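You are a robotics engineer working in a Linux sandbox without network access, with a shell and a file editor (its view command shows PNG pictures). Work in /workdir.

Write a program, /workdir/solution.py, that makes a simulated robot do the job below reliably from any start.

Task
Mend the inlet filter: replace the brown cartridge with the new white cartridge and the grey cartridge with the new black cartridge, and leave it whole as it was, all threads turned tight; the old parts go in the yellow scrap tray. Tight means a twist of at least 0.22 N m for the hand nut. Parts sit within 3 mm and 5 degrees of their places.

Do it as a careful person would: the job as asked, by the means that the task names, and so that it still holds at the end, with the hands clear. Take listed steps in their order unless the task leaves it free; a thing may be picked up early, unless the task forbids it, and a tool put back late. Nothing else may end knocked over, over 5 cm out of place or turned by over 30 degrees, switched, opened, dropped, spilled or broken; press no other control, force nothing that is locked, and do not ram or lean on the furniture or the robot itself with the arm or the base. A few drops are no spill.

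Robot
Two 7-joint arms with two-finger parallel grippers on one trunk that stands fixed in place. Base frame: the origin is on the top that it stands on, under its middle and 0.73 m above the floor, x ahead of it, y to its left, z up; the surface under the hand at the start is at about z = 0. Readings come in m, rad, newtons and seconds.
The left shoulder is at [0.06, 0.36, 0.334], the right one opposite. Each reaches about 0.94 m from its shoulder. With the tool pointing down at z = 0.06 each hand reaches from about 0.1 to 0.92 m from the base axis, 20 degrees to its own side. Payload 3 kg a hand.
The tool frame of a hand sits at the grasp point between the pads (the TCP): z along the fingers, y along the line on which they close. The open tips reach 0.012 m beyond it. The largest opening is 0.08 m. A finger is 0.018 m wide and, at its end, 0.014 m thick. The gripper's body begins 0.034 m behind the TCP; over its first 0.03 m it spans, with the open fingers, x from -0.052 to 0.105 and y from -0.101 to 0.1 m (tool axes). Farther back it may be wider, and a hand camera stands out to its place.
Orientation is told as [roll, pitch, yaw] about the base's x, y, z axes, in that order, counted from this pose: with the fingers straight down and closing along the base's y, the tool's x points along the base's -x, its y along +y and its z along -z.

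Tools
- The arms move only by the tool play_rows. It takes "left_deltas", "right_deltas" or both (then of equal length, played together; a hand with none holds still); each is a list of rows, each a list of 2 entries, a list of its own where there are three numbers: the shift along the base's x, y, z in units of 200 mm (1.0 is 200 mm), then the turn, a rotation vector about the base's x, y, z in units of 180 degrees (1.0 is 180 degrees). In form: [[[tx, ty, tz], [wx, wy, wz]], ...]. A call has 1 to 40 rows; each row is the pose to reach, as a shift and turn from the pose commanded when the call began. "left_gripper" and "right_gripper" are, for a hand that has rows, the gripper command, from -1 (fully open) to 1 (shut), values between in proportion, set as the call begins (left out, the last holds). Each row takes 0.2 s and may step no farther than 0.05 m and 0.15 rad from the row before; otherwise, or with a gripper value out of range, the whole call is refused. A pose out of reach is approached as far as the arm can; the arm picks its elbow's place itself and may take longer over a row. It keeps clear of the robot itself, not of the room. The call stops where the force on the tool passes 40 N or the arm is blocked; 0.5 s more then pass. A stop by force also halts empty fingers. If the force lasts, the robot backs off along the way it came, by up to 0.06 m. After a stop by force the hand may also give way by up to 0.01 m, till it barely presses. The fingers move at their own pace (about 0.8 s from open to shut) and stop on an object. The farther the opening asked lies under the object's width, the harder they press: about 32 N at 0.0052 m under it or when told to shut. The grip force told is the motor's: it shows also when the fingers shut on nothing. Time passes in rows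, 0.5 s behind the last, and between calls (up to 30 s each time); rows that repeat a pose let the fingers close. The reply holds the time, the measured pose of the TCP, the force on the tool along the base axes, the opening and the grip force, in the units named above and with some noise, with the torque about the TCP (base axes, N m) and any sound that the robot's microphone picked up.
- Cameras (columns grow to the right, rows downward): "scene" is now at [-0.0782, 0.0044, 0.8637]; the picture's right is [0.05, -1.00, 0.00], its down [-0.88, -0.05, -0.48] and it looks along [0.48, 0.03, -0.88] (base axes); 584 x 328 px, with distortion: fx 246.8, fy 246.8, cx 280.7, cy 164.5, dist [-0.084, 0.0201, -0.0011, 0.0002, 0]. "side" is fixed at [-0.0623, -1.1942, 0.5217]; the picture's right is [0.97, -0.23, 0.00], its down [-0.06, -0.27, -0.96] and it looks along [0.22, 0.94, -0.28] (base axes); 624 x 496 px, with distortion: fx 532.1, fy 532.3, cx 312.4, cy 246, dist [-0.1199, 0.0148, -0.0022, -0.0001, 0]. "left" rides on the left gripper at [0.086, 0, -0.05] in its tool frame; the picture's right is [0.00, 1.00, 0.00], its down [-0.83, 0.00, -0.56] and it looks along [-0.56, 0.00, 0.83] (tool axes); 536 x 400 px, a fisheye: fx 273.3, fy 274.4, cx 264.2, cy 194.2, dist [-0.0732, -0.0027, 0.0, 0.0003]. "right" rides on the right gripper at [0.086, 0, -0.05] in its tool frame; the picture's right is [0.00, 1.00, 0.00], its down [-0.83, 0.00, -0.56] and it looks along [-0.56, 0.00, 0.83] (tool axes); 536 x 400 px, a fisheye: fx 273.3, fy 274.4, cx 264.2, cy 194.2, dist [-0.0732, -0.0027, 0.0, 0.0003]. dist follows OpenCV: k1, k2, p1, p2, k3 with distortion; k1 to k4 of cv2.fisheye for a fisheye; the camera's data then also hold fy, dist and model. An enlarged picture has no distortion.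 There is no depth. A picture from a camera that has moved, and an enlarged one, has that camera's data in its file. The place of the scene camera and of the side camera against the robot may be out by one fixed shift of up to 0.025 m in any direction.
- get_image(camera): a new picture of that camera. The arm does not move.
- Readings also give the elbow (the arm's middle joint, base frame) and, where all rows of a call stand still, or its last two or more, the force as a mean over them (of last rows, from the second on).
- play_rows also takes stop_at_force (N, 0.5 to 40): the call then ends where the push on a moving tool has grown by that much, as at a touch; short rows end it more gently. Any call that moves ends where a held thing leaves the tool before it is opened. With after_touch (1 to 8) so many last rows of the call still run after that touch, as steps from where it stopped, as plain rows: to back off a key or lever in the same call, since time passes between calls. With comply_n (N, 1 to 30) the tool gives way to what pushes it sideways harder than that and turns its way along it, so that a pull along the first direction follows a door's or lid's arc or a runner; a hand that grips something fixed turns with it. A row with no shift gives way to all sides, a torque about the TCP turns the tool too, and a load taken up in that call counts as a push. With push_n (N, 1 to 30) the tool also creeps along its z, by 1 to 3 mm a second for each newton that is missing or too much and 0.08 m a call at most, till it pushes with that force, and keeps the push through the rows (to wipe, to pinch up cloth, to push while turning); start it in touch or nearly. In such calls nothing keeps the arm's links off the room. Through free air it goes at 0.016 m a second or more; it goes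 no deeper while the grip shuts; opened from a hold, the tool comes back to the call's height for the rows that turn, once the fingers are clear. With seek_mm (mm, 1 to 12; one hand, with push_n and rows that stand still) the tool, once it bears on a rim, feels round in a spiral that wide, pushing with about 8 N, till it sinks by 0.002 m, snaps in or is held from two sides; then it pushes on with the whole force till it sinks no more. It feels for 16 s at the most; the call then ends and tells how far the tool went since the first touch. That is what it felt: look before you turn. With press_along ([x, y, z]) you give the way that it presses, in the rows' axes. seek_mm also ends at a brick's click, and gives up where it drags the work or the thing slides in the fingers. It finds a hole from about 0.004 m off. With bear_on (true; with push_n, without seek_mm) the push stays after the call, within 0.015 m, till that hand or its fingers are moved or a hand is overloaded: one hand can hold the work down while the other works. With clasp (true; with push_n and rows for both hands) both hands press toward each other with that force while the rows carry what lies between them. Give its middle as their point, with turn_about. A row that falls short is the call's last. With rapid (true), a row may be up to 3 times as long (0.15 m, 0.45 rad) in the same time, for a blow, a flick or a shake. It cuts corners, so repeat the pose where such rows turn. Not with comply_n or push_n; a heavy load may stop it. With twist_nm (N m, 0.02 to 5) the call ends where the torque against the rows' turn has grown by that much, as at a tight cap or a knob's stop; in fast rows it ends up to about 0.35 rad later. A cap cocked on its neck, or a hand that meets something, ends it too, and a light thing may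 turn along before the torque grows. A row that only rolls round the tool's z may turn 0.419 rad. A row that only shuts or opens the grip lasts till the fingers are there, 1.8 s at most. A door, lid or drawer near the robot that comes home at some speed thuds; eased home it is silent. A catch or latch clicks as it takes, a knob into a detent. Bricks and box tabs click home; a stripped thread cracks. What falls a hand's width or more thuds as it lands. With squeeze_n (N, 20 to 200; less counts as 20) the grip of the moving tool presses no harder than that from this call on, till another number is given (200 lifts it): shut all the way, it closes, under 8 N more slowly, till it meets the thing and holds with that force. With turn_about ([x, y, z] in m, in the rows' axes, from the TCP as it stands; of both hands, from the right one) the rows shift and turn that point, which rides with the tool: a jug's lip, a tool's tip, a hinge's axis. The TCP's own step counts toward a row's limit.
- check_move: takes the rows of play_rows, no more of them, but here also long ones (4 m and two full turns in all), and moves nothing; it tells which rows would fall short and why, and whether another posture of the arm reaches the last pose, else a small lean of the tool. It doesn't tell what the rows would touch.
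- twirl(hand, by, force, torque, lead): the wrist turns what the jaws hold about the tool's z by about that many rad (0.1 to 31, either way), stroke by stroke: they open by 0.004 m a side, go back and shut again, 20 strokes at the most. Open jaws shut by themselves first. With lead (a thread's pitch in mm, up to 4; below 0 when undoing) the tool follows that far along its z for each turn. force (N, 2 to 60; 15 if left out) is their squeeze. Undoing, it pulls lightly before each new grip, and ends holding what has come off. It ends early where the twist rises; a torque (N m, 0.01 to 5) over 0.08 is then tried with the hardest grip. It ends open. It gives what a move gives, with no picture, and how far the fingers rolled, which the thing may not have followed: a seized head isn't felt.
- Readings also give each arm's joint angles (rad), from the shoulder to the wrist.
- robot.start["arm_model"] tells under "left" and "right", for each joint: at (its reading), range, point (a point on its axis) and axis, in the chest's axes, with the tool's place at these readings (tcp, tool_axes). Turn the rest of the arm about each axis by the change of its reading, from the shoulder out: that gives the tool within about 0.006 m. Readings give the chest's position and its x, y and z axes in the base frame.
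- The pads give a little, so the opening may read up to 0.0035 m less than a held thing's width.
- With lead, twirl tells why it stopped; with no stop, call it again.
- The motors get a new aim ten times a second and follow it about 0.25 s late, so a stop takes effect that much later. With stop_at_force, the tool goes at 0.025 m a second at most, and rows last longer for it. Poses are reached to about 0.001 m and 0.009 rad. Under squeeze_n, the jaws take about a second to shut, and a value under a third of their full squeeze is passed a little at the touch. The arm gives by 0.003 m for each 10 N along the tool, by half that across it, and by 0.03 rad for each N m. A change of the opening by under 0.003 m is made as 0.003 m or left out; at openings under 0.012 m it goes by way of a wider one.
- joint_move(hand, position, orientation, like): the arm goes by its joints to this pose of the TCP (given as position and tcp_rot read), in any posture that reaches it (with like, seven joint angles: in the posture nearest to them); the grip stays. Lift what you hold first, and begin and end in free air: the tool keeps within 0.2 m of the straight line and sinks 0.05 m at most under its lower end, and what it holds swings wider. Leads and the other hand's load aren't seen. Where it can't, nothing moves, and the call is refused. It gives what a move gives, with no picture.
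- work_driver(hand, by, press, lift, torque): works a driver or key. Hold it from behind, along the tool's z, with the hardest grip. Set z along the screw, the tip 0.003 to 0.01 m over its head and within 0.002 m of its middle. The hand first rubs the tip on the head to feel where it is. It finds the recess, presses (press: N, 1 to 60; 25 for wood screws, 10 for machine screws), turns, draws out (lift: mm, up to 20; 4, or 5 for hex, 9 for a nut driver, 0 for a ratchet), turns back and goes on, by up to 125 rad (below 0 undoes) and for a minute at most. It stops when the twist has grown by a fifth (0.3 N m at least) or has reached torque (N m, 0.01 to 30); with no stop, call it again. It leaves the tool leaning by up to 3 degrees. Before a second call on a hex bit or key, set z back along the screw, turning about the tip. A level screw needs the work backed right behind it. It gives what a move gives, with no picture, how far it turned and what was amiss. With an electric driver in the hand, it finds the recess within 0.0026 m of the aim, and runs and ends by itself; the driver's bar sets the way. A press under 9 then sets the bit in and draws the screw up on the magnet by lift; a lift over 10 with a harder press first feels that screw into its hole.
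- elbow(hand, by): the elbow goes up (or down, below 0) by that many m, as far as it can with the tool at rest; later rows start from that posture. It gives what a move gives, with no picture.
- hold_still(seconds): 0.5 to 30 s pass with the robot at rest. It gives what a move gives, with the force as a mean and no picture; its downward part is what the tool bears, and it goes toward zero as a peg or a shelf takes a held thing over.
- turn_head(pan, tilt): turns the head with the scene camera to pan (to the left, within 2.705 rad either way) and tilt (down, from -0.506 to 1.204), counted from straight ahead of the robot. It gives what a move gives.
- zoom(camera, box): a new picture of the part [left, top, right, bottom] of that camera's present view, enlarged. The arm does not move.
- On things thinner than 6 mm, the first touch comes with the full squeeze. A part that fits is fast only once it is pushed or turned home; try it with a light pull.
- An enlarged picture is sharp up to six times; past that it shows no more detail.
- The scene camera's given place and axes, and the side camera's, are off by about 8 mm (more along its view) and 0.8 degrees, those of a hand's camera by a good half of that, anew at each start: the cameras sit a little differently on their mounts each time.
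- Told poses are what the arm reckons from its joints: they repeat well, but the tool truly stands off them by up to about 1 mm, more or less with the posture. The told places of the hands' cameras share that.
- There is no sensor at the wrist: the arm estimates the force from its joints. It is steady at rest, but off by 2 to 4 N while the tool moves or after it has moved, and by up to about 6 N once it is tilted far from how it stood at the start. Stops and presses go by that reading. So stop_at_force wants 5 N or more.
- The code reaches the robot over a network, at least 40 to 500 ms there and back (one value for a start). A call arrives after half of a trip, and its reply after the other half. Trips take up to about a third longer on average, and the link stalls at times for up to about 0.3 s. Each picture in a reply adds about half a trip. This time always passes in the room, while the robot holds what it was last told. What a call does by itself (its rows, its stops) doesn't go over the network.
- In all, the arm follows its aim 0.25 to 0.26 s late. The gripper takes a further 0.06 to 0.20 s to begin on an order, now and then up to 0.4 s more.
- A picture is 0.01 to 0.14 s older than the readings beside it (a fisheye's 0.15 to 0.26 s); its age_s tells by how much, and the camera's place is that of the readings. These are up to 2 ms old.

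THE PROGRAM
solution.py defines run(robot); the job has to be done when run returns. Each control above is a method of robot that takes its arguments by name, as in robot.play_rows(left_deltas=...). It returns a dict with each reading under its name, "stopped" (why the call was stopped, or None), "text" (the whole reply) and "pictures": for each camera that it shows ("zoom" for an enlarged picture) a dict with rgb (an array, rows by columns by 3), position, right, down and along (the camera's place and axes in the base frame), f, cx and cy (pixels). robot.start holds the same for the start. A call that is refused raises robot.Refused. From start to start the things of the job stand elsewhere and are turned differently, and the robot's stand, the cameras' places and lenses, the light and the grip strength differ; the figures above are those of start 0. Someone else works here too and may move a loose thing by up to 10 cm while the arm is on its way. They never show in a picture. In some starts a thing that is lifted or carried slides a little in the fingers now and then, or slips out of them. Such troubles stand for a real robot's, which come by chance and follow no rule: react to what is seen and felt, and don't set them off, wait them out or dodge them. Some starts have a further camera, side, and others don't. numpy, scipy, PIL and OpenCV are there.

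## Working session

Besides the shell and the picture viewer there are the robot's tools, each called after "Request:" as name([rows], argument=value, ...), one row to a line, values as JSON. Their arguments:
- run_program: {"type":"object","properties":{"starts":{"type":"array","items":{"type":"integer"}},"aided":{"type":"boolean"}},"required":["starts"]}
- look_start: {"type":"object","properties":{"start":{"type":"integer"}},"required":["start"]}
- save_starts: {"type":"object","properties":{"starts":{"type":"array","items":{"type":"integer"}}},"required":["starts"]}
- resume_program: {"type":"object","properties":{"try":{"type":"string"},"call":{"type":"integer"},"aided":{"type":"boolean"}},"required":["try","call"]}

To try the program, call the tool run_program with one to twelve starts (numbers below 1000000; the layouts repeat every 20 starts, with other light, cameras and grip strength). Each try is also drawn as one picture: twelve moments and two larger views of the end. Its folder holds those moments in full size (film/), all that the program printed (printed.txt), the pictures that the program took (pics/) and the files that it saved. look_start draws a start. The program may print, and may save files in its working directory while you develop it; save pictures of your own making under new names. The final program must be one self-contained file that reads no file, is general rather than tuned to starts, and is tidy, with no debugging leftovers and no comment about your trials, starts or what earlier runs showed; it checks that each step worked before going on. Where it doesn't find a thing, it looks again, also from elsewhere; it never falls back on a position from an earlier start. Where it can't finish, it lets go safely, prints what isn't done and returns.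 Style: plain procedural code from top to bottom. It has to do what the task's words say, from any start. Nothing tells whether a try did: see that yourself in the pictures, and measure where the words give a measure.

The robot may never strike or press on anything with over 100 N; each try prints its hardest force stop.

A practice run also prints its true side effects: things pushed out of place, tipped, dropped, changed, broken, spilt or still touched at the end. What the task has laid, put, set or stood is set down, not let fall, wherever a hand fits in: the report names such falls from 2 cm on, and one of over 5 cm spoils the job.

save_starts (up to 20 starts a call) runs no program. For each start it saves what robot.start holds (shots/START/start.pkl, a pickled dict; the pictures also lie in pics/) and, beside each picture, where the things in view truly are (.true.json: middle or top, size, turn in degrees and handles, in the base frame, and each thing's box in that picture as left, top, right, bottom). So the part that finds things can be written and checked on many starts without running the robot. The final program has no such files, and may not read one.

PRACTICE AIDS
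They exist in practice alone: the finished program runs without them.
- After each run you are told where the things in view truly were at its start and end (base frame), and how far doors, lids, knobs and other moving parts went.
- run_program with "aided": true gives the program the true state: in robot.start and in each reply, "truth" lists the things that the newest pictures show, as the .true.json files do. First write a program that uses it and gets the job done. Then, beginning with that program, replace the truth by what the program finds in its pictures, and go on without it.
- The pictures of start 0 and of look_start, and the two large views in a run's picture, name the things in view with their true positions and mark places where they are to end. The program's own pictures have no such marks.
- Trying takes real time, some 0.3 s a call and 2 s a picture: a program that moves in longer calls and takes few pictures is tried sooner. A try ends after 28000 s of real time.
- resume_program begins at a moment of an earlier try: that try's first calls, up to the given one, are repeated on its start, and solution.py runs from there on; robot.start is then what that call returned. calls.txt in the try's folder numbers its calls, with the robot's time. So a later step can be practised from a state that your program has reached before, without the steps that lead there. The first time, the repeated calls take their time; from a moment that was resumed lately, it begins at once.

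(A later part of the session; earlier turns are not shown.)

Request:
run_program(starts=[23,24,25,26,27,28,29,30,31,32,33,34])

```text
start 23: the program ran to its end; ended at 1568 s after 525 calls; force stops 0; side effects: none; picture: runs/032_start23/film.png
truly, at the start (base frame, m): white cartridge middle [0.347, 0.226, 0.023], turned 160.0 degrees; black cartridge middle [0.386, 0.034, 0.023], turned 67.0 degrees; strainer disc middle [0.272, -0.025, 0.097], turned -90.0 degrees; orange cartridge middle [0.272, -0.025, 0.113], turned -90.0 degrees; clear sleeve middle [0.272, -0.025, 0.085], turned -90.0 degrees; filter lid middle [0.272, -0.025, 0.133], turned -90.0 degrees; hand nut middle [0.272, -0.025, 0.153], turned -90.0 degrees; brown cartridge middle [0.272, -0.025, 0.057], turned -90.0 degrees; grey cartridge middle [0.272, -0.025, 0.079], turned -90.0 degrees; scrap tray top [0.342, -0.245, 0.016], turned -90.0 degrees; filter leaflet middle [0.544, -0.06, 0.133], turned -90.0 degrees; yellow scrap tray middle [0.342, -0.245, 0.023], turned -90.0 degrees; blue handkerchief middle [0.801, 0.353, 0.071], its own corners [[0.741, 0.231, 0.071], [0.918, 0.29, 0.071], [0.86, 0.469, 0.071], [0.683, 0.41, 0.071]], 100% lying open; pink handkerchief middle [0.853, 0.102, 0.071], its own corners [[0.737, 0.031, 0.071], [0.918, -0.014, 0.071], [0.964, 0.169, 0.071], [0.782, 0.213, 0.071]], 100% lying open; filter head middle [0.272, -0.025, 0.084], turned -90.0 degrees; grey work board middle [0.272, -0.025, 0.011], turned -90.0 degrees
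truly, at the end (base frame, m): white cartridge middle [0.272, -0.025, 0.057], turned 152.0 degrees; black cartridge middle [0.273, -0.025, 0.079], turned 46.0 degrees; strainer disc middle [0.271, -0.024, 0.096], turned -85.0 degrees; orange cartridge middle [0.272, -0.024, 0.113], turned -88.0 degrees; clear sleeve middle [0.272, -0.024, 0.085], turned -127.0 degrees; filter lid middle [0.272, -0.025, 0.133], turned -86.0 degrees; hand nut middle [0.272, -0.025, 0.153], turned -71.0 degrees; brown cartridge middle [0.343, -0.283, 0.027], turned -152.0 degrees; grey cartridge middle [0.348, -0.213, 0.027], turned 14.0 degrees; scrap tray top [0.342, -0.245, 0.016], turned -90.0 degrees; filter head middle [0.272, -0.025, 0.084], turned -90.0 degrees; filter leaflet middle [0.544, -0.06, 0.133], turned -90.0 degrees; grey work board middle [0.272, -0.025, 0.011], turned -90.0 degrees
truly, parts that move: teal gift box front wall turns from 90 (shut) to 0 (open) degrees: -0 at the start, -0 to -0 on the way, -0 at the end; teal gift box left front ear turns from 90 (shut) to 0 (open) degrees: -0 at the start, -0 to -0 on the way, -0 at the end; teal gift box wall top turns from 90 (shut) to 0 (open) degrees: -0 at the start, -0 to -0 on the way, -0 at the end; teal gift box inner wall turns from 90 (shut) to 0 (open) degrees: -0 at the start, -0 to -0 on the way, -0 at the end
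The white cartridge: it could not be taken. Trying again.
The white cartridge: it could not be taken. Trying again.
The filter is mended.

start 24: the program ran to its end; ended at 1086 s after 328 calls; force stops 0; side effects: none; picture: runs/032_start24/film.png
truly, at the start (base frame, m): white cartridge middle [0.393, 0.237, 0.023], turned 48.0 degrees; black cartridge middle [0.296, 0.245, 0.023], turned -26.0 degrees; strainer disc middle [0.322, 0.025, 0.097], turned -90.0 degrees; orange cartridge middle [0.322, 0.025, 0.113], turned -90.0 degrees; clear sleeve middle [0.322, 0.025, 0.085], turned -90.0 degrees; filter lid middle [0.322, 0.025, 0.133], turned -90.0 degrees; hand nut middle [0.322, 0.025, 0.153], turned -90.0 degrees; brown cartridge middle [0.322, 0.025, 0.057], turned -90.0 degrees; grey cartridge middle [0.322, 0.025, 0.079], turned -90.0 degrees; scrap tray top [0.392, -0.195, 0.016], turned -90.0 degrees; filter leaflet middle [0.589, 0.053, 0.133], turned -90.0 degrees; yellow scrap tray middle [0.392, -0.195, 0.023], turned -90.0 degrees; blue handkerchief middle [0.851, 0.403, 0.071], its own corners [[0.791, 0.281, 0.071], [0.968, 0.34, 0.071], [0.91, 0.519, 0.071], [0.733, 0.46, 0.071]], 100% lying open; filter head middle [0.322, 0.025, 0.084], turned -90.0 degrees; pink handkerchief middle [0.903, 0.152, 0.071], its own corners [[0.787, 0.081, 0.071], [0.968, 0.036, 0.071], [1.014, 0.219, 0.071], [0.832, 0.263, 0.071]], 100% lying open; grey work board middle [0.322, 0.025, 0.011], turned -90.0 degrees
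truly, at the end (base frame, m): white cartridge middle [0.322, 0.025, 0.057], turned 67.0 degrees; black cartridge middle [0.322, 0.026, 0.079], turned -36.0 degrees; strainer disc middle [0.322, 0.025, 0.096], turned -148.0 degrees; orange cartridge middle [0.322, 0.025, 0.113], turned -87.0 degrees; clear sleeve middle [0.322, 0.025, 0.085], turned 131.0 degrees; filter lid middle [0.322, 0.025, 0.133], turned -88.0 degrees; hand nut middle [0.322, 0.025, 0.153], turned -12.0 degrees; brown cartridge middle [0.388, -0.232, 0.027], turned -150.0 degrees; grey cartridge middle [0.389, -0.159, 0.027], turned 40.0 degrees; scrap tray top [0.392, -0.195, 0.016], turned -90.0 degrees; filter head middle [0.322, 0.025, 0.084], turned -89.0 degrees; filter leaflet middle [0.589, 0.053, 0.133], turned -90.0 degrees; grey work board middle [0.322, 0.025, 0.011], turned -90.0 degrees; yellow scrap tray middle [0.392, -0.195, 0.023], turned -90.0 degrees
The hand nut: it left the fingers. Trying again.
The filter is mended.

start 25: the program ran to its end; ended at 1171 s after 357 calls; force stops 0; side effects: none; picture: runs/032_start25/film.png
truly, at the start (base frame, m): white cartridge middle [0.383, 0.255, 0.023], turned 147.0 degrees; black cartridge middle [0.275, 0.081, 0.023], turned -130.0 degrees; strainer disc middle [0.272, -0.025, 0.097], turned -90.0 degrees; orange cartridge middle [0.272, -0.025, 0.113], turned -90.0 degrees; clear sleeve middle [0.272, -0.025, 0.085], turned -90.0 degrees; filter lid middle [0.272, -0.025, 0.133], turned -90.0 degrees; hand nut middle [0.272, -0.025, 0.153], turned -90.0 degrees; brown cartridge middle [0.272, -0.025, 0.057], turned -90.0 degrees; grey cartridge middle [0.272, -0.025, 0.079], turned -90.0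 degrees; scrap tray top [0.342, -0.245, 0.016], turned -90.0 degrees; filter leaflet middle [0.538, -0.072, 0.133], turned -87.0 degrees; yellow scrap tray middle [0.342, -0.245, 0.023], turned -90.0 degrees; blue handkerchief middle [0.801, 0.353, 0.071], its own corners [[0.741, 0.231, 0.071], [0.918, 0.29, 0.071], [0.86, 0.469, 0.071], [0.683, 0.41, 0.071]], 100% lying open; pink handkerchief middle [0.853, 0.102, 0.071], its own corners [[0.737, 0.031, 0.071], [0.918, -0.014, 0.071], [0.964, 0.169, 0.071], [0.782, 0.213, 0.071]], 100% lying open; filter head middle [0.272, -0.025, 0.084], turned -90.0 degrees
truly, at the end (base frame, m): white cartridge middle [0.271, -0.025, 0.057], turned 147.0 degrees; black cartridge middle [0.272, -0.025, 0.079], turned 80.0 degrees; strainer disc middle [0.272, -0.025, 0.096], turned -84.0 degrees; orange cartridge middle [0.271, -0.025, 0.113], turned -88.0 degrees; clear sleeve middle [0.272, -0.025, 0.085], turned -89.0 degrees; filter lid middle [0.272, -0.024, 0.133], turned -110.0 degrees; hand nut middle [0.272, -0.025, 0.153], turned -108.0 degrees; brown cartridge middle [0.338, -0.286, 0.027], turned -146.0 degrees; grey cartridge middle [0.346, -0.212, 0.027], turned 15.0 degrees; scrap tray top [0.342, -0.245, 0.016], turned -90.0 degrees; filter head middle [0.272, -0.025, 0.084], turned -90.0 degrees; filter leaflet middle [0.538, -0.072, 0.133], turned -87.0 degrees; grey work board middle [0.272, -0.025, 0.011], turned -90.0 degrees
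The strainer disc: it left the fingers. Trying again.
The filter is mended.

start 26: the program ran to its end; ended at 1083 s after 313 calls; force stops 0; side effects: none; picture: runs/032_start26/film.png
truly, at the start (base frame, m): white cartridge middle [0.406, 0.07, 0.023], turned 160.0 degrees; black cartridge middle [0.341, 0.295, 0.023], turned -135.0 degrees; strainer disc middle [0.322, 0.025, 0.097], turned -90.0 degrees; orange cartridge middle [0.322, 0.025, 0.113], turned -90.0 degrees; clear sleeve middle [0.322, 0.025, 0.085], turned -90.0 degrees; filter lid middle [0.322, 0.025, 0.133], turned -90.0 degrees; hand nut middle [0.322, 0.025, 0.153], turned -90.0 degrees; brown cartridge middle [0.322, 0.025, 0.057], turned -90.0 degrees; grey cartridge middle [0.322, 0.025, 0.079], turned -90.0 degrees; scrap tray top [0.392, -0.195, 0.016], turned -90.0 degrees; yellow scrap tray middle [0.392, -0.195, 0.023], turned -90.0 degrees; filter leaflet middle [0.597, 0.023, 0.133], turned -90.0 degrees; blue handkerchief middle [0.851, 0.403, 0.071], its own corners [[0.791, 0.281, 0.071], [0.968, 0.34, 0.071], [0.91, 0.519, 0.071], [0.733, 0.46, 0.071]], 100% lying open; filter head middle [0.322, 0.025, 0.084], turned -90.0 degrees
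truly, at the end (base frame, m): white cartridge middle [0.322, 0.026, 0.057], turned 180.0 degrees; black cartridge middle [0.322, 0.026, 0.079], turned -165.0 degrees; strainer disc middle [0.322, 0.026, 0.096], turned -88.0 degrees; orange cartridge middle [0.322, 0.026, 0.113], turned -88.0 degrees; clear sleeve middle [0.321, 0.025, 0.085], turned -105.0 degrees; filter lid middle [0.322, 0.025, 0.133], turned -90.0 degrees; hand nut middle [0.322, 0.025, 0.153], turned 121.0 degrees; brown cartridge middle [0.387, -0.232, 0.027], turned -150.0 degrees; grey cartridge middle [0.395, -0.159, 0.027], turned 17.0 degrees; scrap tray top [0.392, -0.195, 0.016], turned -90.0 degrees; filter head middle [0.322, 0.025, 0.084], turned -90.0 degrees; grey work board middle [0.322, 0.025, 0.011], turned -90.0 degrees; filter leaflet middle [0.597, 0.023, 0.133], turned -90.0 degrees; yellow scrap tray middle [0.392, -0.195, 0.023], turned -90.0 degrees
The filter is mended.

start 27: the program ran to its end; ended at 1319 s after 376 calls; force stops 0; side effects: none; picture: runs/032_start27/film.png
truly, at the start (base frame, m): white cartridge middle [0.398, 0.086, 0.023], turned -106.0 degrees; black cartridge middle [0.238, 0.131, 0.023], turned 142.0 degrees; strainer disc middle [0.272, 0.025, 0.097], turned -90.0 degrees; orange cartridge middle [0.272, 0.025, 0.113], turned -90.0 degrees; clear sleeve middle [0.272, 0.025, 0.085], turned -90.0 degrees; filter lid middle [0.272, 0.025, 0.133], turned -90.0 degrees; hand nut middle [0.272, 0.025, 0.153], turned -90.0 degrees; brown cartridge middle [0.272, 0.025, 0.057], turned -90.0 degrees; grey cartridge middle [0.272, 0.025, 0.079], turned -90.0 degrees; scrap tray top [0.342, -0.195, 0.016], turned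 -90.0 degrees; filter leaflet middle [0.541, -0.009, 0.133], turned -90.0 degrees; blue handkerchief middle [0.801, 0.403, 0.071], its own corners [[0.741, 0.281, 0.071], [0.918, 0.34, 0.071], [0.86, 0.519, 0.071], [0.683, 0.46, 0.071]], 100% lying open; pink handkerchief middle [0.853, 0.152, 0.071], its own corners [[0.737, 0.081, 0.071], [0.918, 0.036, 0.071], [0.964, 0.219, 0.071], [0.782, 0.263, 0.071]], 100% lying open
truly, at the end (base frame, m): white cartridge middle [0.272, 0.025, 0.057], turned 103.0 degrees; black cartridge middle [0.272, 0.025, 0.079], turned 101.0 degrees; strainer disc middle [0.272, 0.026, 0.096], turned -87.0 degrees; orange cartridge middle [0.272, 0.025, 0.113], turned -94.0 degrees; clear sleeve middle [0.272, 0.025, 0.085], turned -110.0 degrees; filter lid middle [0.272, 0.025, 0.133], turned -90.0 degrees; hand nut middle [0.272, 0.025, 0.153], turned -74.0 degrees; brown cartridge middle [0.343, -0.234, 0.027], turned -73.0 degrees; grey cartridge middle [0.343, -0.162, 0.027], turned 16.0 degrees; scrap tray top [0.342, -0.195, 0.016], turned -90.0 degrees; filter head middle [0.272, 0.025, 0.084], turned -91.0 degrees; filter leaflet middle [0.541, -0.009, 0.133], turned -90.0 degrees; grey work board middle [0.272, 0.025, 0.011], turned -90.0 degrees; yellow scrap tray middle [0.342, -0.195, 0.023], turned -90.0 degrees
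The orange cartridge: it left the fingers. Trying again.
The filter is mended.

start 28: the program ran to its end; ended at 923 s after 360 calls; force stops 1, the hardest at 56 N; side effects: none; picture: runs/032_start28/film.png
truly, at the start (base frame, m): white cartridge middle [0.312, 0.132, 0.023], turned -53.0 degrees; black cartridge middle [0.438, 0.325, 0.023], turned -162.0 degrees; strainer disc middle [0.322, 0.025, 0.097], turned -90.0 degrees; orange cartridge middle [0.322, 0.025, 0.113], turned -90.0 degrees; clear sleeve middle [0.322, 0.025, 0.085], turned -90.0 degrees; filter lid middle [0.322, 0.025, 0.133], turned -90.0 degrees; hand nut middle [0.322, 0.025, 0.153], turned -90.0 degrees; brown cartridge middle [0.322, 0.025, 0.057], turned -90.0 degrees; grey cartridge middle [0.322, 0.025, 0.079], turned -90.0 degrees; scrap tray top [0.392, -0.195, 0.016], turned -90.0 degrees; filter leaflet middle [0.582, 0.054, 0.133], turned -90.0 degrees; yellow scrap tray middle [0.392, -0.195, 0.023], turned -90.0 degrees; blue handkerchief middle [0.851, 0.403, 0.071], its own corners [[0.791, 0.281, 0.071], [0.968, 0.34, 0.071], [0.91, 0.519, 0.071], [0.733, 0.46, 0.071]], 100% lying open
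truly, at the end (base frame, m): white cartridge middle [0.323, 0.025, 0.057], turned -13.0 degrees; black cartridge middle [0.321, 0.025, 0.079], turned 33.0 degrees; strainer disc middle [0.321, 0.025, 0.096], turned -89.0 degrees; orange cartridge middle [0.321, 0.026, 0.113], turned 171.0 degrees; clear sleeve middle [0.308, 0.168, 0.04], turned -3.0 degrees; filter lid middle [0.229, -0.077, 0.021], turned -89.0 degrees; hand nut middle [0.405, 0.13, 0.023], turned -6.0 degrees; brown cartridge middle [0.388, -0.233, 0.027], turned -152.0 degrees; grey cartridge middle [0.394, -0.165, 0.027], turned 16.0 degrees; scrap tray top [0.392, -0.195, 0.016], turned -90.0 degrees; filter head middle [0.322, 0.025, 0.084], turned -89.0 degrees; filter leaflet middle [0.582, 0.054, 0.133], turned -90.0 degrees
truly, parts that move: teal gift box inner wall turns from 90 (shut) to 0 (open) degrees: -0 at the start, -0 to -0 on the way, -0 at the end
The hand nut: it left the fingers. Trying again.
The white cartridge: stopped in row 17 (left hand): the force on the tool passed its limit at 56 N (the readings are from after the stop); the commanded pose is now the measured one. Trying again.
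The clear sleeve: it left the fingers. Trying again.
Stopped: the clear sleeve was not found. Not done: clear sleeve to the rod.

start 29: the program ran to its end; ended at 1120 s after 316 calls; force stops 0; side effects: none; picture: runs/032_start29/film.png
truly, at the start (base frame, m): white cartridge middle [0.347, 0.289, 0.023], turned 57.0 degrees; black cartridge middle [0.368, -0.004, 0.023], turned -91.0 degrees; strainer disc middle [0.272, -0.025, 0.097], turned -90.0 degrees; orange cartridge middle [0.272, -0.025, 0.113], turned -90.0 degrees; clear sleeve middle [0.272, -0.025, 0.085], turned -90.0 degrees; filter lid middle [0.272, -0.025, 0.133], turned -90.0 degrees; hand nut middle [0.272, -0.025, 0.153], turned -90.0 degrees; brown cartridge middle [0.272, -0.025, 0.057], turned -90.0 degrees; grey cartridge middle [0.272, -0.025, 0.079], turned -90.0 degrees; scrap tray top [0.342, -0.245, 0.016], turned -90.0 degrees; blue handkerchief middle [0.801, 0.353, 0.071], its own corners [[0.741, 0.231, 0.071], [0.918, 0.29, 0.071], [0.86, 0.469, 0.071], [0.683, 0.41, 0.071]], 100% lying open; filter leaflet middle [0.542, -0.025, 0.133], turned -90.0 degrees; pink handkerchief middle [0.853, 0.102, 0.071], its own corners [[0.737, 0.031, 0.071], [0.918, -0.014, 0.071], [0.964, 0.169, 0.071], [0.782, 0.213, 0.071]], 100% lying open; yellow scrap tray middle [0.342, -0.245, 0.023], turned -90.0 degrees; small yellow t-shirt middle [0.357, 0.479, 0.028], its own corners (two of the hem, then the upper outer ends) [[0.294, 0.497, 0.002], [0.323, 0.41, 0.002], [0.353, 0.383, 0.001], [0.313, 0.561, 0.001]], the middle of its top edge [0.457, 0.458, 0.002], 20% lying open
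truly, at the end (base frame, m): white cartridge middle [0.272, -0.025, 0.057], turned 56.0 degrees; black cartridge middle [0.272, -0.025, 0.079], turned -92.0 degrees; strainer disc middle [0.272, -0.025, 0.096], turned -91.0 degrees; orange cartridge middle [0.272, -0.025, 0.113], turned -91.0 degrees; clear sleeve middle [0.272, -0.025, 0.085], turned -111.0 degrees; filter lid middle [0.272, -0.025, 0.133], turned -90.0 degrees; hand nut middle [0.272, -0.025, 0.153], turned -94.0 degrees; brown cartridge middle [0.338, -0.283, 0.027], turned -146.0 degrees; grey cartridge middle [0.343, -0.212, 0.027], turned 18.0 degrees; scrap tray top [0.342, -0.245, 0.016], turned -90.0 degrees; filter leaflet middle [0.542, -0.025, 0.133], turned -90.0 degrees; filter head middle [0.272, -0.025, 0.084], turned -91.0 degrees; grey work board middle [0.272, -0.025, 0.011], turned -90.0 degrees
The filter is mended.

start 30: the program ran to its end; ended at 1089 s after 332 calls; force stops 0; side effects: none; picture: runs/032_start30/film.png
truly, at the start (base frame, m): white cartridge middle [0.295, 0.221, 0.023], turned -46.0 degrees; black cartridge middle [0.377, 0.051, 0.023], turned -160.0 degrees; strainer disc middle [0.272, -0.025, 0.097], turned -90.0 degrees; orange cartridge middle [0.272, -0.025, 0.113], turned -90.0 degrees; clear sleeve middle [0.272, -0.025, 0.085], turned -90.0 degrees; filter lid middle [0.272, -0.025, 0.133], turned -90.0 degrees; hand nut middle [0.272, -0.025, 0.153], turned -90.0 degrees; brown cartridge middle [0.272, -0.025, 0.057], turned -90.0 degrees; grey cartridge middle [0.272, -0.025, 0.079], turned -90.0 degrees; scrap tray top [0.342, -0.245, 0.016], turned -90.0 degrees; filter leaflet middle [0.54, -0.042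, 0.133], turned -87.0 degrees; yellow scrap tray middle [0.342, -0.245, 0.023], turned -90.0 degrees; blue handkerchief middle [0.801, 0.353, 0.071], its own corners [[0.741, 0.231, 0.071], [0.918, 0.29, 0.071], [0.86, 0.469, 0.071], [0.683, 0.41, 0.071]], 100% lying open
truly, at the end (base frame, m): white cartridge middle [0.272, -0.025, 0.057], turned -67.0 degrees; black cartridge middle [0.272, -0.024, 0.079], turned 20.0 degrees; strainer disc middle [0.272, -0.025, 0.096], turned -40.0 degrees; orange cartridge middle [0.272, -0.024, 0.113], turned -99.0 degrees; clear sleeve middle [0.272, -0.024, 0.085], turned -120.0 degrees; filter lid middle [0.272, -0.025, 0.133], turned -119.0 degrees; hand nut middle [0.272, -0.025, 0.153], turned -49.0 degrees; brown cartridge middle [0.337, -0.284, 0.027], turned -152.0 degrees; grey cartridge middle [0.347, -0.211, 0.027], turned 16.0 degrees; scrap tray top [0.342, -0.245, 0.016], turned -90.0 degrees; filter head middle [0.272, -0.025, 0.084], turned -90.0 degrees; filter leaflet middle [0.54, -0.042, 0.133], turned -87.0 degrees; grey work board middle [0.272, -0.025, 0.011], turned -90.0 degrees
The filter is mended.

start 31: the program ran to its end; ended at 992 s after 301 calls; force stops 0; side effects: none; picture: runs/032_start31/film.png
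truly, at the start (base frame, m): white cartridge middle [0.398, 0.153, 0.023], turned -64.0 degrees; black cartridge middle [0.323, 0.137, 0.023], turned 18.0 degrees; strainer disc middle [0.322, -0.025, 0.097], turned -90.0 degrees; orange cartridge middle [0.322, -0.025, 0.113], turned -90.0 degrees; clear sleeve middle [0.322, -0.025, 0.085], turned -90.0 degrees; filter lid middle [0.322, -0.025, 0.133], turned -90.0 degrees; hand nut middle [0.322, -0.025, 0.153], turned -90.0 degrees; brown cartridge middle [0.322, -0.025, 0.057], turned -90.0 degrees; grey cartridge middle [0.322, -0.025, 0.079], turned -90.0 degrees; scrap tray top [0.392, -0.245, 0.016], turned -90.0 degrees; filter leaflet middle [0.588, -0.019, 0.133], turned -90.0 degrees; pink handkerchief middle [0.903, 0.102, 0.071], its own corners [[0.787, 0.031, 0.071], [0.968, -0.014, 0.071], [1.014, 0.169, 0.071], [0.832, 0.213, 0.071]], 100% lying open; blue handkerchief middle [0.851, 0.353, 0.071], its own corners [[0.791, 0.231, 0.071], [0.968, 0.29, 0.071], [0.91, 0.469, 0.071], [0.733, 0.41, 0.071]], 100% lying open; yellow scrap tray middle [0.392, -0.245, 0.023], turned -90.0 degrees; filter head middle [0.322, -0.025, 0.084], turned -90.0 degrees
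truly, at the end (base frame, m): white cartridge middle [0.321, -0.025, 0.057], turned -43.0 degrees; black cartridge middle [0.322, -0.025, 0.079], turned 7.0 degrees; strainer disc middle [0.322, -0.025, 0.096], turned -89.0 degrees; orange cartridge middle [0.321, -0.025, 0.113], turned -88.0 degrees; clear sleeve middle [0.322, -0.026, 0.085], turned -129.0 degrees; filter lid middle [0.321, -0.025, 0.133], turned -87.0 degrees; hand nut middle [0.322, -0.025, 0.153], turned -107.0 degrees; brown cartridge middle [0.392, -0.281, 0.027], turned 20.0 degrees; grey cartridge middle [0.391, -0.212, 0.027], turned 17.0 degrees; scrap tray top [0.392, -0.245, 0.016], turned -90.0 degrees; filter head middle [0.322, -0.025, 0.084], turned -90.0 degrees; filter leaflet middle [0.588, -0.019, 0.133], turned -90.0 degrees; grey work board middle [0.322, -0.025, 0.011], turned -90.0 degrees
truly, parts that move: teal gift box inner wall turns from 90 (shut) to 0 (open) degrees: -0 at the start, -0 to -0 on the way, -0 at the end
The filter is mended.

start 32: the program ran to its end; ended at 1000 s after 308 calls; force stops 0; side effects: none; picture: runs/032_start32/film.png
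truly, at the start (base frame, m): white cartridge middle [0.435, 0.211, 0.023], turned 38.0 degrees; black cartridge middle [0.302, 0.215, 0.023], turned -23.0 degrees; strainer disc middle [0.322, 0.025, 0.097], turned -90.0 degrees; orange cartridge middle [0.322, 0.025, 0.113], turned -90.0 degrees; clear sleeve middle [0.322, 0.025, 0.085], turned -90.0 degrees; filter lid middle [0.322, 0.025, 0.133], turned -90.0 degrees; hand nut middle [0.322, 0.025, 0.153], turned -90.0 degrees; brown cartridge middle [0.322, 0.025, 0.057], turned -90.0 degrees; grey cartridge middle [0.322, 0.025, 0.079], turned -90.0 degrees; scrap tray top [0.392, -0.195, 0.016], turned -90.0 degrees; filter leaflet middle [0.586, 0.015, 0.133], turned -88.0 degrees; blue handkerchief middle [0.851, 0.403, 0.071], its own corners [[0.791, 0.281, 0.071], [0.968, 0.34, 0.071], [0.91, 0.519, 0.071], [0.733, 0.46, 0.071]], 100% lying open; pink handkerchief middle [0.903, 0.152, 0.071], its own corners [[0.787, 0.081, 0.071], [0.968, 0.036, 0.071], [1.014, 0.219, 0.071], [0.832, 0.263, 0.071]], 100% lying open
truly, at the end (base frame, m): white cartridge middle [0.322, 0.026, 0.057], turned 107.0 degrees; black cartridge middle [0.323, 0.025, 0.079], turned -65.0 degrees; strainer disc middle [0.323, 0.025, 0.096], turned -90.0 degrees; orange cartridge middle [0.323, 0.025, 0.113], turned -100.0 degrees; clear sleeve middle [0.322, 0.025, 0.085], turned -131.0 degrees; filter lid middle [0.322, 0.025, 0.133], turned -92.0 degrees; hand nut middle [0.322, 0.025, 0.153], turned 62.0 degrees; brown cartridge middle [0.394, -0.167, 0.027], turned -71.0 degrees; grey cartridge middle [0.388, -0.23, 0.027], turned -162.0 degrees; scrap tray top [0.392, -0.195, 0.016], turned -90.0 degrees; filter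 head middle [0.322, 0.025, 0.084], turned -89.0 degrees; filter leaflet middle [0.586, 0.015, 0.133], turned -88.0 degrees; grey work board middle [0.322, 0.025, 0.011], turned -90.0 degrees; yellow scrap tray middle [0.392, -0.195, 0.023], turned -90.0 degrees
truly, parts that move: teal gift box inner wall turns from 90 (shut) to 0 (open) degrees: -0 at the start, -0 to -0 on the way, -0 at the end
The filter is mended.

start 33: the program ran to its end; ended at 1101 s after 326 calls; force stops 1, the hardest at 40 N; side effects: none; picture: runs/032_start33/film.png
truly, at the start (base frame, m): white cartridge middle [0.429, 0.212, 0.023], turned -100.0 degrees; black cartridge middle [0.347, 0.265, 0.023], turned -158.0 degrees; strainer disc middle [0.322, 0.025, 0.097], turned -90.0 degrees; orange cartridge middle [0.322, 0.025, 0.113], turned -90.0 degrees; clear sleeve middle [0.322, 0.025, 0.085], turned -90.0 degrees; filter lid middle [0.322, 0.025, 0.133], turned -90.0 degrees; hand nut middle [0.322, 0.025, 0.153], turned -90.0 degrees; brown cartridge middle [0.322, 0.025, 0.057], turned -90.0 degrees; grey cartridge middle [0.322, 0.025, 0.079], turned -90.0 degrees; scrap tray top [0.392, -0.195, 0.016], turned -90.0 degrees; filter leaflet middle [0.588, 0.017, 0.133], turned -90.0 degrees; filter head middle [0.322, 0.025, 0.084], turned -90.0 degrees; grey work board middle [0.322, 0.025, 0.011], turned -90.0 degrees; yellow scrap tray middle [0.392, -0.195, 0.023], turned -90.0 degrees
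truly, at the end (base frame, m): white cartridge middle [0.322, 0.025, 0.057], turned -29.0 degrees; black cartridge middle [0.322, 0.026, 0.079], turned 176.0 degrees; strainer disc middle [0.322, 0.025, 0.096], turned -84.0 degrees; orange cartridge middle [0.322, 0.025, 0.113], turned -86.0 degrees; clear sleeve middle [0.322, 0.025, 0.085], turned -109.0 degrees; filter lid middle [0.322, 0.025, 0.133], turned -85.0 degrees; hand nut middle [0.322, 0.025, 0.153], turned 113.0 degrees; brown cartridge middle [0.39, -0.231, 0.027], turned -149.0 degrees; grey cartridge middle [0.394, -0.16, 0.027], turned 13.0 degrees; scrap tray top [0.392, -0.195, 0.016], turned -90.0 degrees; filter head middle [0.322, 0.025, 0.084], turned -90.0 degrees; filter leaflet middle [0.588, 0.017, 0.133], turned -90.0 degrees; grey work board middle [0.322, 0.025, 0.011], turned -90.0 degrees; yellow scrap tray middle [0.392, -0.195, 0.023], turned -90.0 degrees
The filter is mended.

start 34: the program ran to its end; ended at 1137 s after 382 calls; force stops 0; side effects: none; picture: runs/032_start34/film.png
truly, at the start (base frame, m): white cartridge middle [0.451, 0.076, 0.023], turned 129.0 degrees; black cartridge middle [0.436, 0.342, 0.023], turned 101.0 degrees; strainer disc middle [0.322, 0.025, 0.097], turned -90.0 degrees; orange cartridge middle [0.322, 0.025, 0.113], turned -90.0 degrees; clear sleeve middle [0.322, 0.025, 0.085], turned -90.0 degrees; filter lid middle [0.322, 0.025, 0.133], turned -90.0 degrees; hand nut middle [0.322, 0.025, 0.153], turned -90.0 degrees; brown cartridge middle [0.322, 0.025, 0.057], turned -90.0 degrees; grey cartridge middle [0.322, 0.025, 0.079], turned -90.0 degrees; scrap tray top [0.392, -0.195, 0.016], turned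 -90.0 degrees; filter leaflet middle [0.592, 0.025, 0.133], turned -90.0 degrees; filter head middle [0.322, 0.025, 0.084], turned -90.0 degrees; pink handkerchief middle [0.903, 0.152, 0.071], its own corners [[0.787, 0.081, 0.071], [0.968, 0.036, 0.071], [1.014, 0.219, 0.071], [0.832, 0.263, 0.071]], 100% lying open; grey work board middle [0.322, 0.025, 0.011], turned -90.0 degrees; yellow scrap tray middle [0.392, -0.195, 0.023], turned -90.0 degrees; blue handkerchief middle [0.851, 0.403, 0.071], its own corners [[0.791, 0.281, 0.071], [0.968, 0.34, 0.071], [0.91, 0.519, 0.071], [0.733, 0.46, 0.071]], 100% lying open
truly, at the end (base frame, m): white cartridge middle [0.323, 0.026, 0.057], turned -176.0 degrees; black cartridge middle [0.323, 0.026, 0.079], turned 149.0 degrees; strainer disc middle [0.323, 0.025, 0.096], turned -89.0 degrees; orange cartridge middle [0.323, 0.025, 0.113], turned -89.0 degrees; clear sleeve middle [0.323, 0.025, 0.085], turned -106.0 degrees; filter lid middle [0.322, 0.026, 0.133], turned -90.0 degrees; hand nut middle [0.031, 0.057, 0.016], turned -169.0 degrees; brown cartridge middle [0.39, -0.233, 0.027], turned -148.0 degrees; grey cartridge middle [0.394, -0.162, 0.027], turned 19.0 degrees; scrap tray top [0.392, -0.195, 0.016], turned -90.0 degrees; filter head middle [0.322, 0.025, 0.084], turned -90.0 degrees; filter leaflet middle [0.592, 0.025, 0.133], turned -90.0 degrees
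The white cartridge: it left the fingers. Trying again.
The hand nut: it did not run down the thread. Trying again.
Stopped: the hand nut was not found. Not done: hand nut to the rod.
```

```bash
cd /workdir; F='tray namespace\|   spot .* 0.012 '; echo ==34; grep -v "$F" runs/032_start34/log.txt | cut -c1-230 | awk '/STEP hand nut rod/,0' | head -60; echo ==33; grep -n -B8 -A6 "passed its limit\|40 N" runs/032_start33/log.txt | cut -c1-330 | head -50;  grep -n "stop in" runs/032_start33/log.txt | cut -c1-250
```

```text
==34
STEP hand nut rod 966.5
      #320 picture by survey
      #324 picture by look_closely
   pick hand nut [0.3507 0.1565 0.028 ] (130, 0)
      #328 picture by pick_up
   grip hand nut 1004.0 [0.3502, 0.1569, 0.0278] 0.0325 29.9
   carry [58, 187, 187, 187] [130, 130, 130, 130]
      #333 stop in play<feel_to<do_up_nut<transfer<run: stopped in row 6 (left hand): the force on the tool changed by as much as was asked; the commanded pose now li 1011.9 [0.322, 0.0244, 0.1712] [1.0, 1.3, 1.1] 0.0325
      #334 stop in play<feel_to<do_up_nut<transfer<run: stopped in row 2 (left hand): the force on the tool changed by as much as was asked; the commanded pose now li 1013.3 [0.322, 0.0247, 0.1708] [0.3, 1.6, -1.6] 0.0325
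   nut down 0.009000000000000036 155.0 [0.3, 1.6, -1.6]
      #335 ['heard: thud']
   twirl the grip shut on nothing 6.458 [321.2  26.6 176.5] (np.float64(120.12591040882899), 0) 0.0 [1.0, -0.4, 1.5] [0.17, 0.05, 0.21]
The hand nut: it did not run down the thread. Trying again.
   unwound [0.3806, 0.0999, 0.45] [0.0, 0.004, 0.0] [0.625, -0.464, 0.045, 2.236, 0.023, 1.372, 0.66]
      #341 picture by look_at_rod
      #343 picture by look_at_rod
      #345 picture by look_at_rod
      #348 picture by survey
      #352 picture by survey
   spot hand nut 0.48 [0.047 0.055 0.034] 0.32
   spot lying hand nut 0.48 [0.04  0.055 0.028] 98 0.65
      #355 picture by survey
   spot hand nut 0.48 [0.05  0.055 0.034] 0.25
   spot lying hand nut 0.48 [0.053 0.057 0.028] 94 0.36
      #358 picture by survey
   spot hand nut 0.48 [0.049 0.063 0.034] 0.47
   spot lying hand nut 0.48 [0.049 0.063 0.028] 116 0.46
      #361 picture by survey
   spot hand nut 0.48 [0.059 0.062 0.034] 0.13
   spot lying hand nut 0.48 [0.056 0.067 0.028] 140 0.12
      #364 picture by survey
   spot hand nut 0.48 [0.052 0.044 0.034] 0.16
   spot lying hand nut 0.48 [0.053 0.045 0.028] 152 0.3
      #367 picture by survey
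   spot hand nut 0.48 [0.053 0.044 0.034] 0.14
   spot lying hand nut 0.48 [0.053 0.045 0.028] 152 0.35
      #370 picture by survey
   spot hand nut 0.48 [0.056 0.048 0.034] 0.13
   spot lying hand nut 0.48 [0.324 0.024 0.028] 0.0 0.0
      #373 picture by survey
   spot hand nut 0.48 [0.056 0.048 0.034] 0.1
   spot lying hand nut 0.48 [0.324 0.024 0.028] 0.0 0.0
      #376 picture by survey
   spot hand nut 0.48 [ 0.475 -0.05   0.034] 0.0
   spot lying hand nut 0.48 [0.324 0.024 0.028] 0.0 0.0
      #379 picture by survey
   spot hand nut 0.48 [ 0.471 -0.048  0.034] 0.0
   spot lying hand nut 0.48 [0.324 0.024 0.028] 0.0 0.0
Stopped: the hand nut was not found. Not done: hand nut to the rod.
   unwound [0.3793, 0.1002, 0.4498] [0.003, 0.002, -0.002] [0.613, -0.466, 0.058, 2.239, 0.024, 1.372, 0.656]
cpu 28.294066708
==33
119-   spot hand nut 0.012 [0.374 0.135 0.034] 0.88
120-   spot filter lid 0.012 [ 0.229 -0.097  0.03 ] 0.86
121-   spot clear sleeve 0.012 [0.23  0.185 0.102] 0.45
122-   spot orange cartridge 0.012 [ 0.225 -0.255  0.032] 0.83
123-   spot strainer disc 0.012 [0.248 0.266 0.025] 0.96
124-      #139 picture by look_closely
125-   pick white cartridge [0.4281 0.2126 0.033 ] (40, 50)
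126-      #143 picture by pick_up
127:      #146 stop in grip<close_on<pick_up<transfer<run: stopped in row 4 (left hand): the force on the tool passed its limit at 40 N (the readings are from after the  553.5 [0.4277, 0.2124, 0.0337] [3.9, 0.9, 1.7] 0.0432
128-   grip white cartridge 553.5 [0.4277, 0.2124, 0.0337] 0.0432 37.7
129-   carry [63, 193, 193, 193] [40, 82, 110, 110]
130-      #149 picture by in_hand
131-   in hand white cartridge [1.03 0.33] -0.15 0.72 0.0432 37.6
132-   left 0.0 [-1.0, 0.4, 3.1]
133-      #155 picture by look_at_rod
74:      #93 stop in play<feel_to<set_down<transfer<run: stopped in row 5 (left hand): the force on the tool changed by as much as was asked; the commanded pose now li 421.5 [0.2494, 0.2632, 0.0369] [-5.5, -0.2, 3.3] 0.0429
75:      #94 stop in play<feel_to<set_down<transfer<run: stopped in row 2 (left hand): the force on the tool changed by as much as was asked; the commanded pose now li 422.7 [0.25, 0.2633, 0.0366] [-3.0, -1.0, 0.4] 0.0429
127:      #146 stop in grip<close_on<pick_up<transfer<run: stopped in row 4 (left hand): the force on the tool passed its limit at 40 N (the readings are from after the  553.5 [0.4277, 0.2124, 0.0337] [3.9, 0.9, 1.7] 0.0432
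151:      #174 stop in play<feel_to<put_on<transfer<run: stopped in row 8 (left hand): the force on the tool changed by as much as was asked; the commanded pose now li 611.3 [0.3224, 0.0235, 0.1602] [-0.2, 1.1, 6.3] 0.0441
152:      #175 stop in play<feel_to<put_on<transfer<run: stopped in row 2 (left hand): the force on the tool changed by as much as was asked; the commanded pose now li 612.5 [0.3218, 0.0236, 0.1601] [-1.3, 1.3, 6.7] 0.0441
205:      #246 stop in play<feel_to<put_on<transfer<run: stopped in row 11 (left hand): the force on the tool changed by as much as was asked; the commanded pose now l 757.9 [0.3189, 0.0258, 0.2078] [-0.4, 0.9, 4.9] 0.054
206:      #247 stop in play<feel_to<put_on<transfer<run: stopped in row 2 (left hand): the force on the tool changed by as much as was asked; the commanded pose now li 759.1 [0.3189, 0.0258, 0.2073] [-0.3, 0.6, 3.0] 0.054
208:      #249 stop in play<feel_to<put_on<transfer<run: stopped in row 3 (left hand): the force on the tool changed by as much as was asked; the commanded pose now li 761.8 [0.3198, 0.0255, 0.207] [-0.1, 1.1, 3.5] 0.054
209:      #250 stop in play<feel_to<put_on<transfer<run: stopped in row 9 (left hand): the force on the tool changed by as much as was asked; the commanded pose now li 764.3 [0.319, 0.0251, 0.1747] [0.3, 0.7, 5.4] 0.054
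210:      #251 stop in play<feel_to<put_on<transfer<run: stopped in row 2 (left hand): the force on the tool changed by as much as was asked; the commanded pose now li 765.5 [0.3194, 0.0253, 0.174] [0.3, 0.7, 3.5] 0.054
227:      #276 stop in play<feel_to<put_on<transfer<run: stopped in row 12 (left hand): the force on the tool changed by as much as was asked; the commanded pose now l 814.0 [0.3221, 0.0247, 0.1492] [-0.2, 1.1, 5.3] 0.0522
228:      #277 stop in play<feel_to<put_on<transfer<run: stopped in row 5 (left hand): the force on the tool changed by as much as was asked; the commanded pose now li 815.7 [0.3217, 0.0253, 0.1493] [-0.1, 1.0, 4.7] 0.0522
230:      #279 stop in play<feel_to<put_on<transfer<run: stopped in row 5 (left hand): the force on the tool changed by as much as was asked; the commanded pose now li 818.9 [0.3219, 0.025, 0.1492] [0.5, 0.8, 4.2] 0.0522
231:      #280 stop in play<feel_to<put_on<transfer<run: stopped in row 5 (left hand): the force on the tool changed by as much as was asked; the commanded pose now li 820.6 [0.3219, 0.0252, 0.1492] [0.7, 0.5, 4.3] 0.0522
233:      #282 stop in play<feel_to<put_on<transfer<run: stopped in row 5 (left hand): the force on the tool changed by as much as was asked; the commanded pose now li 823.8 [0.3218, 0.025, 0.1492] [0.2, 0.9, 5.4] 0.0522
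234:      #283 stop in play<feel_to<put_on<transfer<run: stopped in row 5 (left hand): the force on the tool changed by as much as was asked; the commanded pose now li 825.6 [0.3218, 0.0248, 0.1492] [0.3, 1.1, 5.6] 0.0522
236:      #285 stop in play<feel_to<put_on<transfer<run: stopped in row 5 (left hand): the force on the tool changed by as much as was asked; the commanded pose now li 828.9 [0.3221, 0.0259, 0.1491] [0.9, 0.1, 5.0] 0.0522
237:      #286 stop in play<feel_to<put_on<transfer<run: stopped in row 5 (left hand): the force on the tool changed by as much as was asked; the commanded pose now li 830.9 [0.3218, 0.0261, 0.149] [0.5, 0.5, 4.4] 0.0522
239:      #288 stop in play<feel_to<put_on<transfer<run: stopped in row 5 (left hand): the force on the tool changed by as much as was asked; the commanded pose now li 833.9 [0.3212, 0.0257, 0.1491] [-1.0, 0.9, 3.6] 0.0522
240:      #289 stop in play<feel_to<put_on<transfer<run: stopped in row 5 (left hand): the force on the tool changed by as much as was asked; the commanded pose now li 835.7 [0.3212, 0.0255, 0.1491] [-1.0, 0.7, 3.8] 0.0522
242:      #291 stop in play<feel_to<put_on<transfer<run: stopped in row 5 (left hand): the force on the tool changed by as much as was asked; the commanded pose now li 839.0 [0.3217, 0.0244, 0.1487] [-1.6, 1.3, 7.0] 0.0522
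243:      #292 stop in play<feel_to<put_on<transfer<run: stopped in row 5 (left hand): the force on the tool changed by as much as was asked; the commanded pose now li 840.9 [0.3218, 0.0244, 0.1488] [-1.5, 0.6, 6.3] 0.0522
256:      #313 stop in play<feel_to<do_up_nut<transfer<run: stopped in row 7 (left hand): the force on the tool changed by as much as was asked; the commanded pose now li 891.4 [0.3214, 0.0242, 0.1709] [1.2, 1.0, 1.5] 0.0333
257:      #314 stop in play<feel_to<do_up_nut<transfer<run: stopped in row 2 (left hand): the force on the tool changed by as much as was asked; the commanded pose now li 892.7 [0.3213, 0.0245, 0.1699] [0.1, -0.6, 0.8] 0.0333
```

```bash
cd /workdir && F='tray namespace\|   spot .* 0.012 '; echo ==28; grep -v "$F" runs/032_start28/log.txt | cut -c1-300 | awk '/STEP white/,/STEP black/' | head -40; grep -v "$F" runs/032_start28/log.txt | cut -c1-200 | awk '/STEP clear sleeve rod/,0' | head -70
```

```text
==28
STEP white cartridge rod 548.2
      #162 picture by survey
      #166 picture by look_closely
   pick white cartridge [0.3119 0.1319 0.033 ] (240, 50)
      #168 stop in play<move<travel<pick_up<transfer: stopped in row 17 (left hand): the force on the tool passed its limit at 56 N (the readings are from after the 571.4 [0.3119, 0.1316, 0.0916] [-3.3, -1.4, 7.0] 0.0799
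The white cartridge: stopped in row 17 (left hand): the force on the tool passed its limit at 56 N (the readings are from after the stop); the commanded pose is now the measured one. Trying again.
   unwound [0.3802, 0.0996, 0.4494] [-0.002, 0.003, -0.003] [0.442, -0.475, 0.195, 2.238, 0.094, 1.374, 0.593]
      #174 picture by look_at_rod
   rod white cartridge 0.068 [321.9  24.3 155. ] 4.8 0.88 top [2.8 1.9] 23.27 0.45 0.0
   rod white cartridge 0.16299999999999998 [321.9  24.3 155. ] 4.8 0.88 top [-1.5 -1.6] 22.77 0.4 0.18
      #176 picture by look_at_rod
   rod white cartridge 0.068 [321.9  24.  155. ] 4.84 0.88 top [0.7 3.3] 23.36 0.46 0.0
   rod white cartridge 0.16299999999999998 [321.9  24.  155. ] 4.84 0.88 top [-1.  -2.2] 23.79 0.34 0.11
      #178 picture by look_at_rod
   rod white cartridge 0.068 [321.6  24.  155. ] 4.74 0.9 top [ 4.4 -0.1] 24.4 0.41 0.0
   rod white cartridge 0.16299999999999998 [321.6  24.  155. ] 4.74 0.9 top [1.5 2.5] 20.95 0.4 0.15
      #181 picture by survey
   spot clear sleeve 0.12 [0.279 0.209 0.102] 0.47
      #185 picture by look_closely
   pick white cartridge [0.3119 0.132  0.033 ] (70, 15)
      #189 picture by pick_up
   grip white cartridge 623.0 [0.3123, 0.132, 0.0329] 0.0443 33.3
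   park white cartridge [0.349 0.207 0.033] (140, 15)
   carry [63, 63, 57] [70, 140, 140]
      #201 picture by look_closely
   pick white cartridge [0.3486 0.2065 0.033 ] (140, 50)
      #205 picture by pick_up
   grip white cartridge 649.5 [0.3493, 0.2061, 0.0342] 0.0439 34.1
   carry [63, 194, 194, 194] [140, 140, 110, 110]
      #211 picture by in_hand
   in hand white cartridge [0.18 0.09] -0.34 0.95 0.0439 34.0
   left 0.0 [-0.8, -0.7, 1.9]
      #217 picture by look_at_rod
   rod white cartridge 0.068 [321.6  23.8 155. ] 5.0 0.81 top [ 0.8 -0. ] 22.74 1.0 0.9
STEP black cartridge rod 667.5
STEP clear sleeve rod 807.7
      #293 picture by survey
      #297 picture by look_closely
   pick clear sleeve [0.279  0.2079 0.097 ] (150, 50)
      #301 picture by pick_up
   grip clear sleeve 831.6 [0.2795, 0.2103, 0.0969] 0.0544 34.2
      #306 picture by in_hand
   in hand clear sleeve [-1.31 -0.45] 1.5 0.62 0.0544 34.1
   carry [127, 256, 256, 256] [150, 126, 110, 110]
      #307 stop in play<move<travel<put_on<transfer: stopped in row 9 (left hand): the held thing left the tool; the commanded pose is now the measured one 835.2 [0.3047, 0.097, 0.2565] [-1.0, -1.1, 1
      #307 ['heard: thud']
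The clear sleeve: it left the fingers. Trying again.
   unwound [0.3801, 0.1001, 0.4499] [0.003, 0.001, -0.001] [0.452, -0.473, 0.187, 2.236, 0.086, 1.375, 0.6]
      #313 picture by look_at_rod
   rod clear sleeve 0.13 [321.2  24.4 155. ] 4.89 0.6 top [4.2 2.3] 25.94 0.34 0.24
   rod clear sleeve 0.136 [321.2  24.4 155. ] 4.89 0.6 top [ 1.8 -2.1] 28.68 0.32 0.22
      #315 picture by look_at_rod
   rod clear sleeve 0.13 [321.2  24.3 155. ] 4.95 0.62 top [-0.6  1.4] 26.55 0.35 0.25
   rod clear sleeve 0.136 [321.2  24.3 155. ] 4.95 0.62 top [-1.6 -2.5] 28.96 0.35 0.28
      #317 picture by look_at_rod
   rod clear sleeve 0.13 [320.6  24.1 155. ] 5.52 0.83 top [-3.7  3.4] 26.52 0.43 0.25
   rod clear sleeve 0.136 [320.6  24.1 155. ] 5.52 0.83 top [-3.6  3.3] 25.4 0.42 0.26
      #320 picture by survey
      #324 picture by survey
   spot clear sleeve 0.48 [0.308 0.17  0.102] 0.25
   spot lying clear sleeve 0.48 [0.324 0.025 0.04 ] 0.0 0.0
      #327 picture by survey
   spot clear sleeve 0.48 [0.308 0.17  0.102] 0.26
   spot lying clear sleeve 0.48 [0.324 0.025 0.04 ] 0.0 0.0
      #330 picture by survey
   spot clear sleeve 0.48 [0.362 0.409 0.102] 0.35
   spot lying clear sleeve 0.48 [0.324 0.025 0.04 ] 0.0 0.0
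      #333 picture by look_closely
   spot lying clear sleeve 0.02 [0.364 0.416 0.028] 0.0 0.0
   spot clear sleeve 0.12 [0.344 0.418 0.09 ] 0.19
   spot lying clear sleeve 0.12 [0.364 0.416 0.028] 0.0 0.0
      #336 picture by survey
   spot clear sleeve 0.48 [0.309 0.187 0.102] 0.31
   spot lying clear sleeve 0.48 [0.324 0.025 0.04 ] 0.0 0.0
      #339 picture by look_closely
   spot lying clear sleeve 0.02 [0.309 0.187 0.04 ] 0.0 0.0
   spot clear sleeve 0.12 [0.315 0.153 0.102] 0.19
   spot lying clear sleeve 0.12 [0.309 0.187 0.04 ] 0.0 0.0
      #342 picture by survey
   spot clear sleeve 0.48 [0.435 0.358 0.102] 0.29
   spot lying clear sleeve 0.48 [0.324 0.025 0.04 ] 0.0 0.0
      #345 picture by survey
   spot clear sleeve 0.48 [0.435 0.357 0.102] 0.3
   spot lying clear sleeve 0.48 [0.324 0.025 0.04 ] 0.0 0.0
      #348 picture by survey
   spot clear sleeve 0.48 [ 0.285 -0.017  0.102] 0.26
   spot lying clear sleeve 0.48 [0.324 0.025 0.04 ] 0.0 0.0
      #351 picture by survey
   spot clear sleeve 0.48 [0.351 0.36  0.102] 0.27
   spot lying clear sleeve 0.48 [0.324 0.025 0.04 ] 0.0 0.0
      #354 picture by survey
   spot clear sleeve 0.48 [ 0.206 -0.308  0.102] 0.24
   spot lying clear sleeve 0.48 [0.324 0.025 0.04 ] 0.0 0.0
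      #357 picture by survey
   spot clear sleeve 0.48 [ 0.208 -0.303  0.102] 0.24
   spot lying clear sleeve 0.48 [0.324 0.025 0.04 ] 0.0 0.0
Stopped: the clear sleeve was not found. Not done: clear sleeve to the rod.
   unwound [0.3797, 0.1005, 0.45] [0.0, -0.003, -0.002] [0.447, -0.48, 0.192, 2.241, 0.087, 1.37, 0.599]
cpu 31.350231502
```

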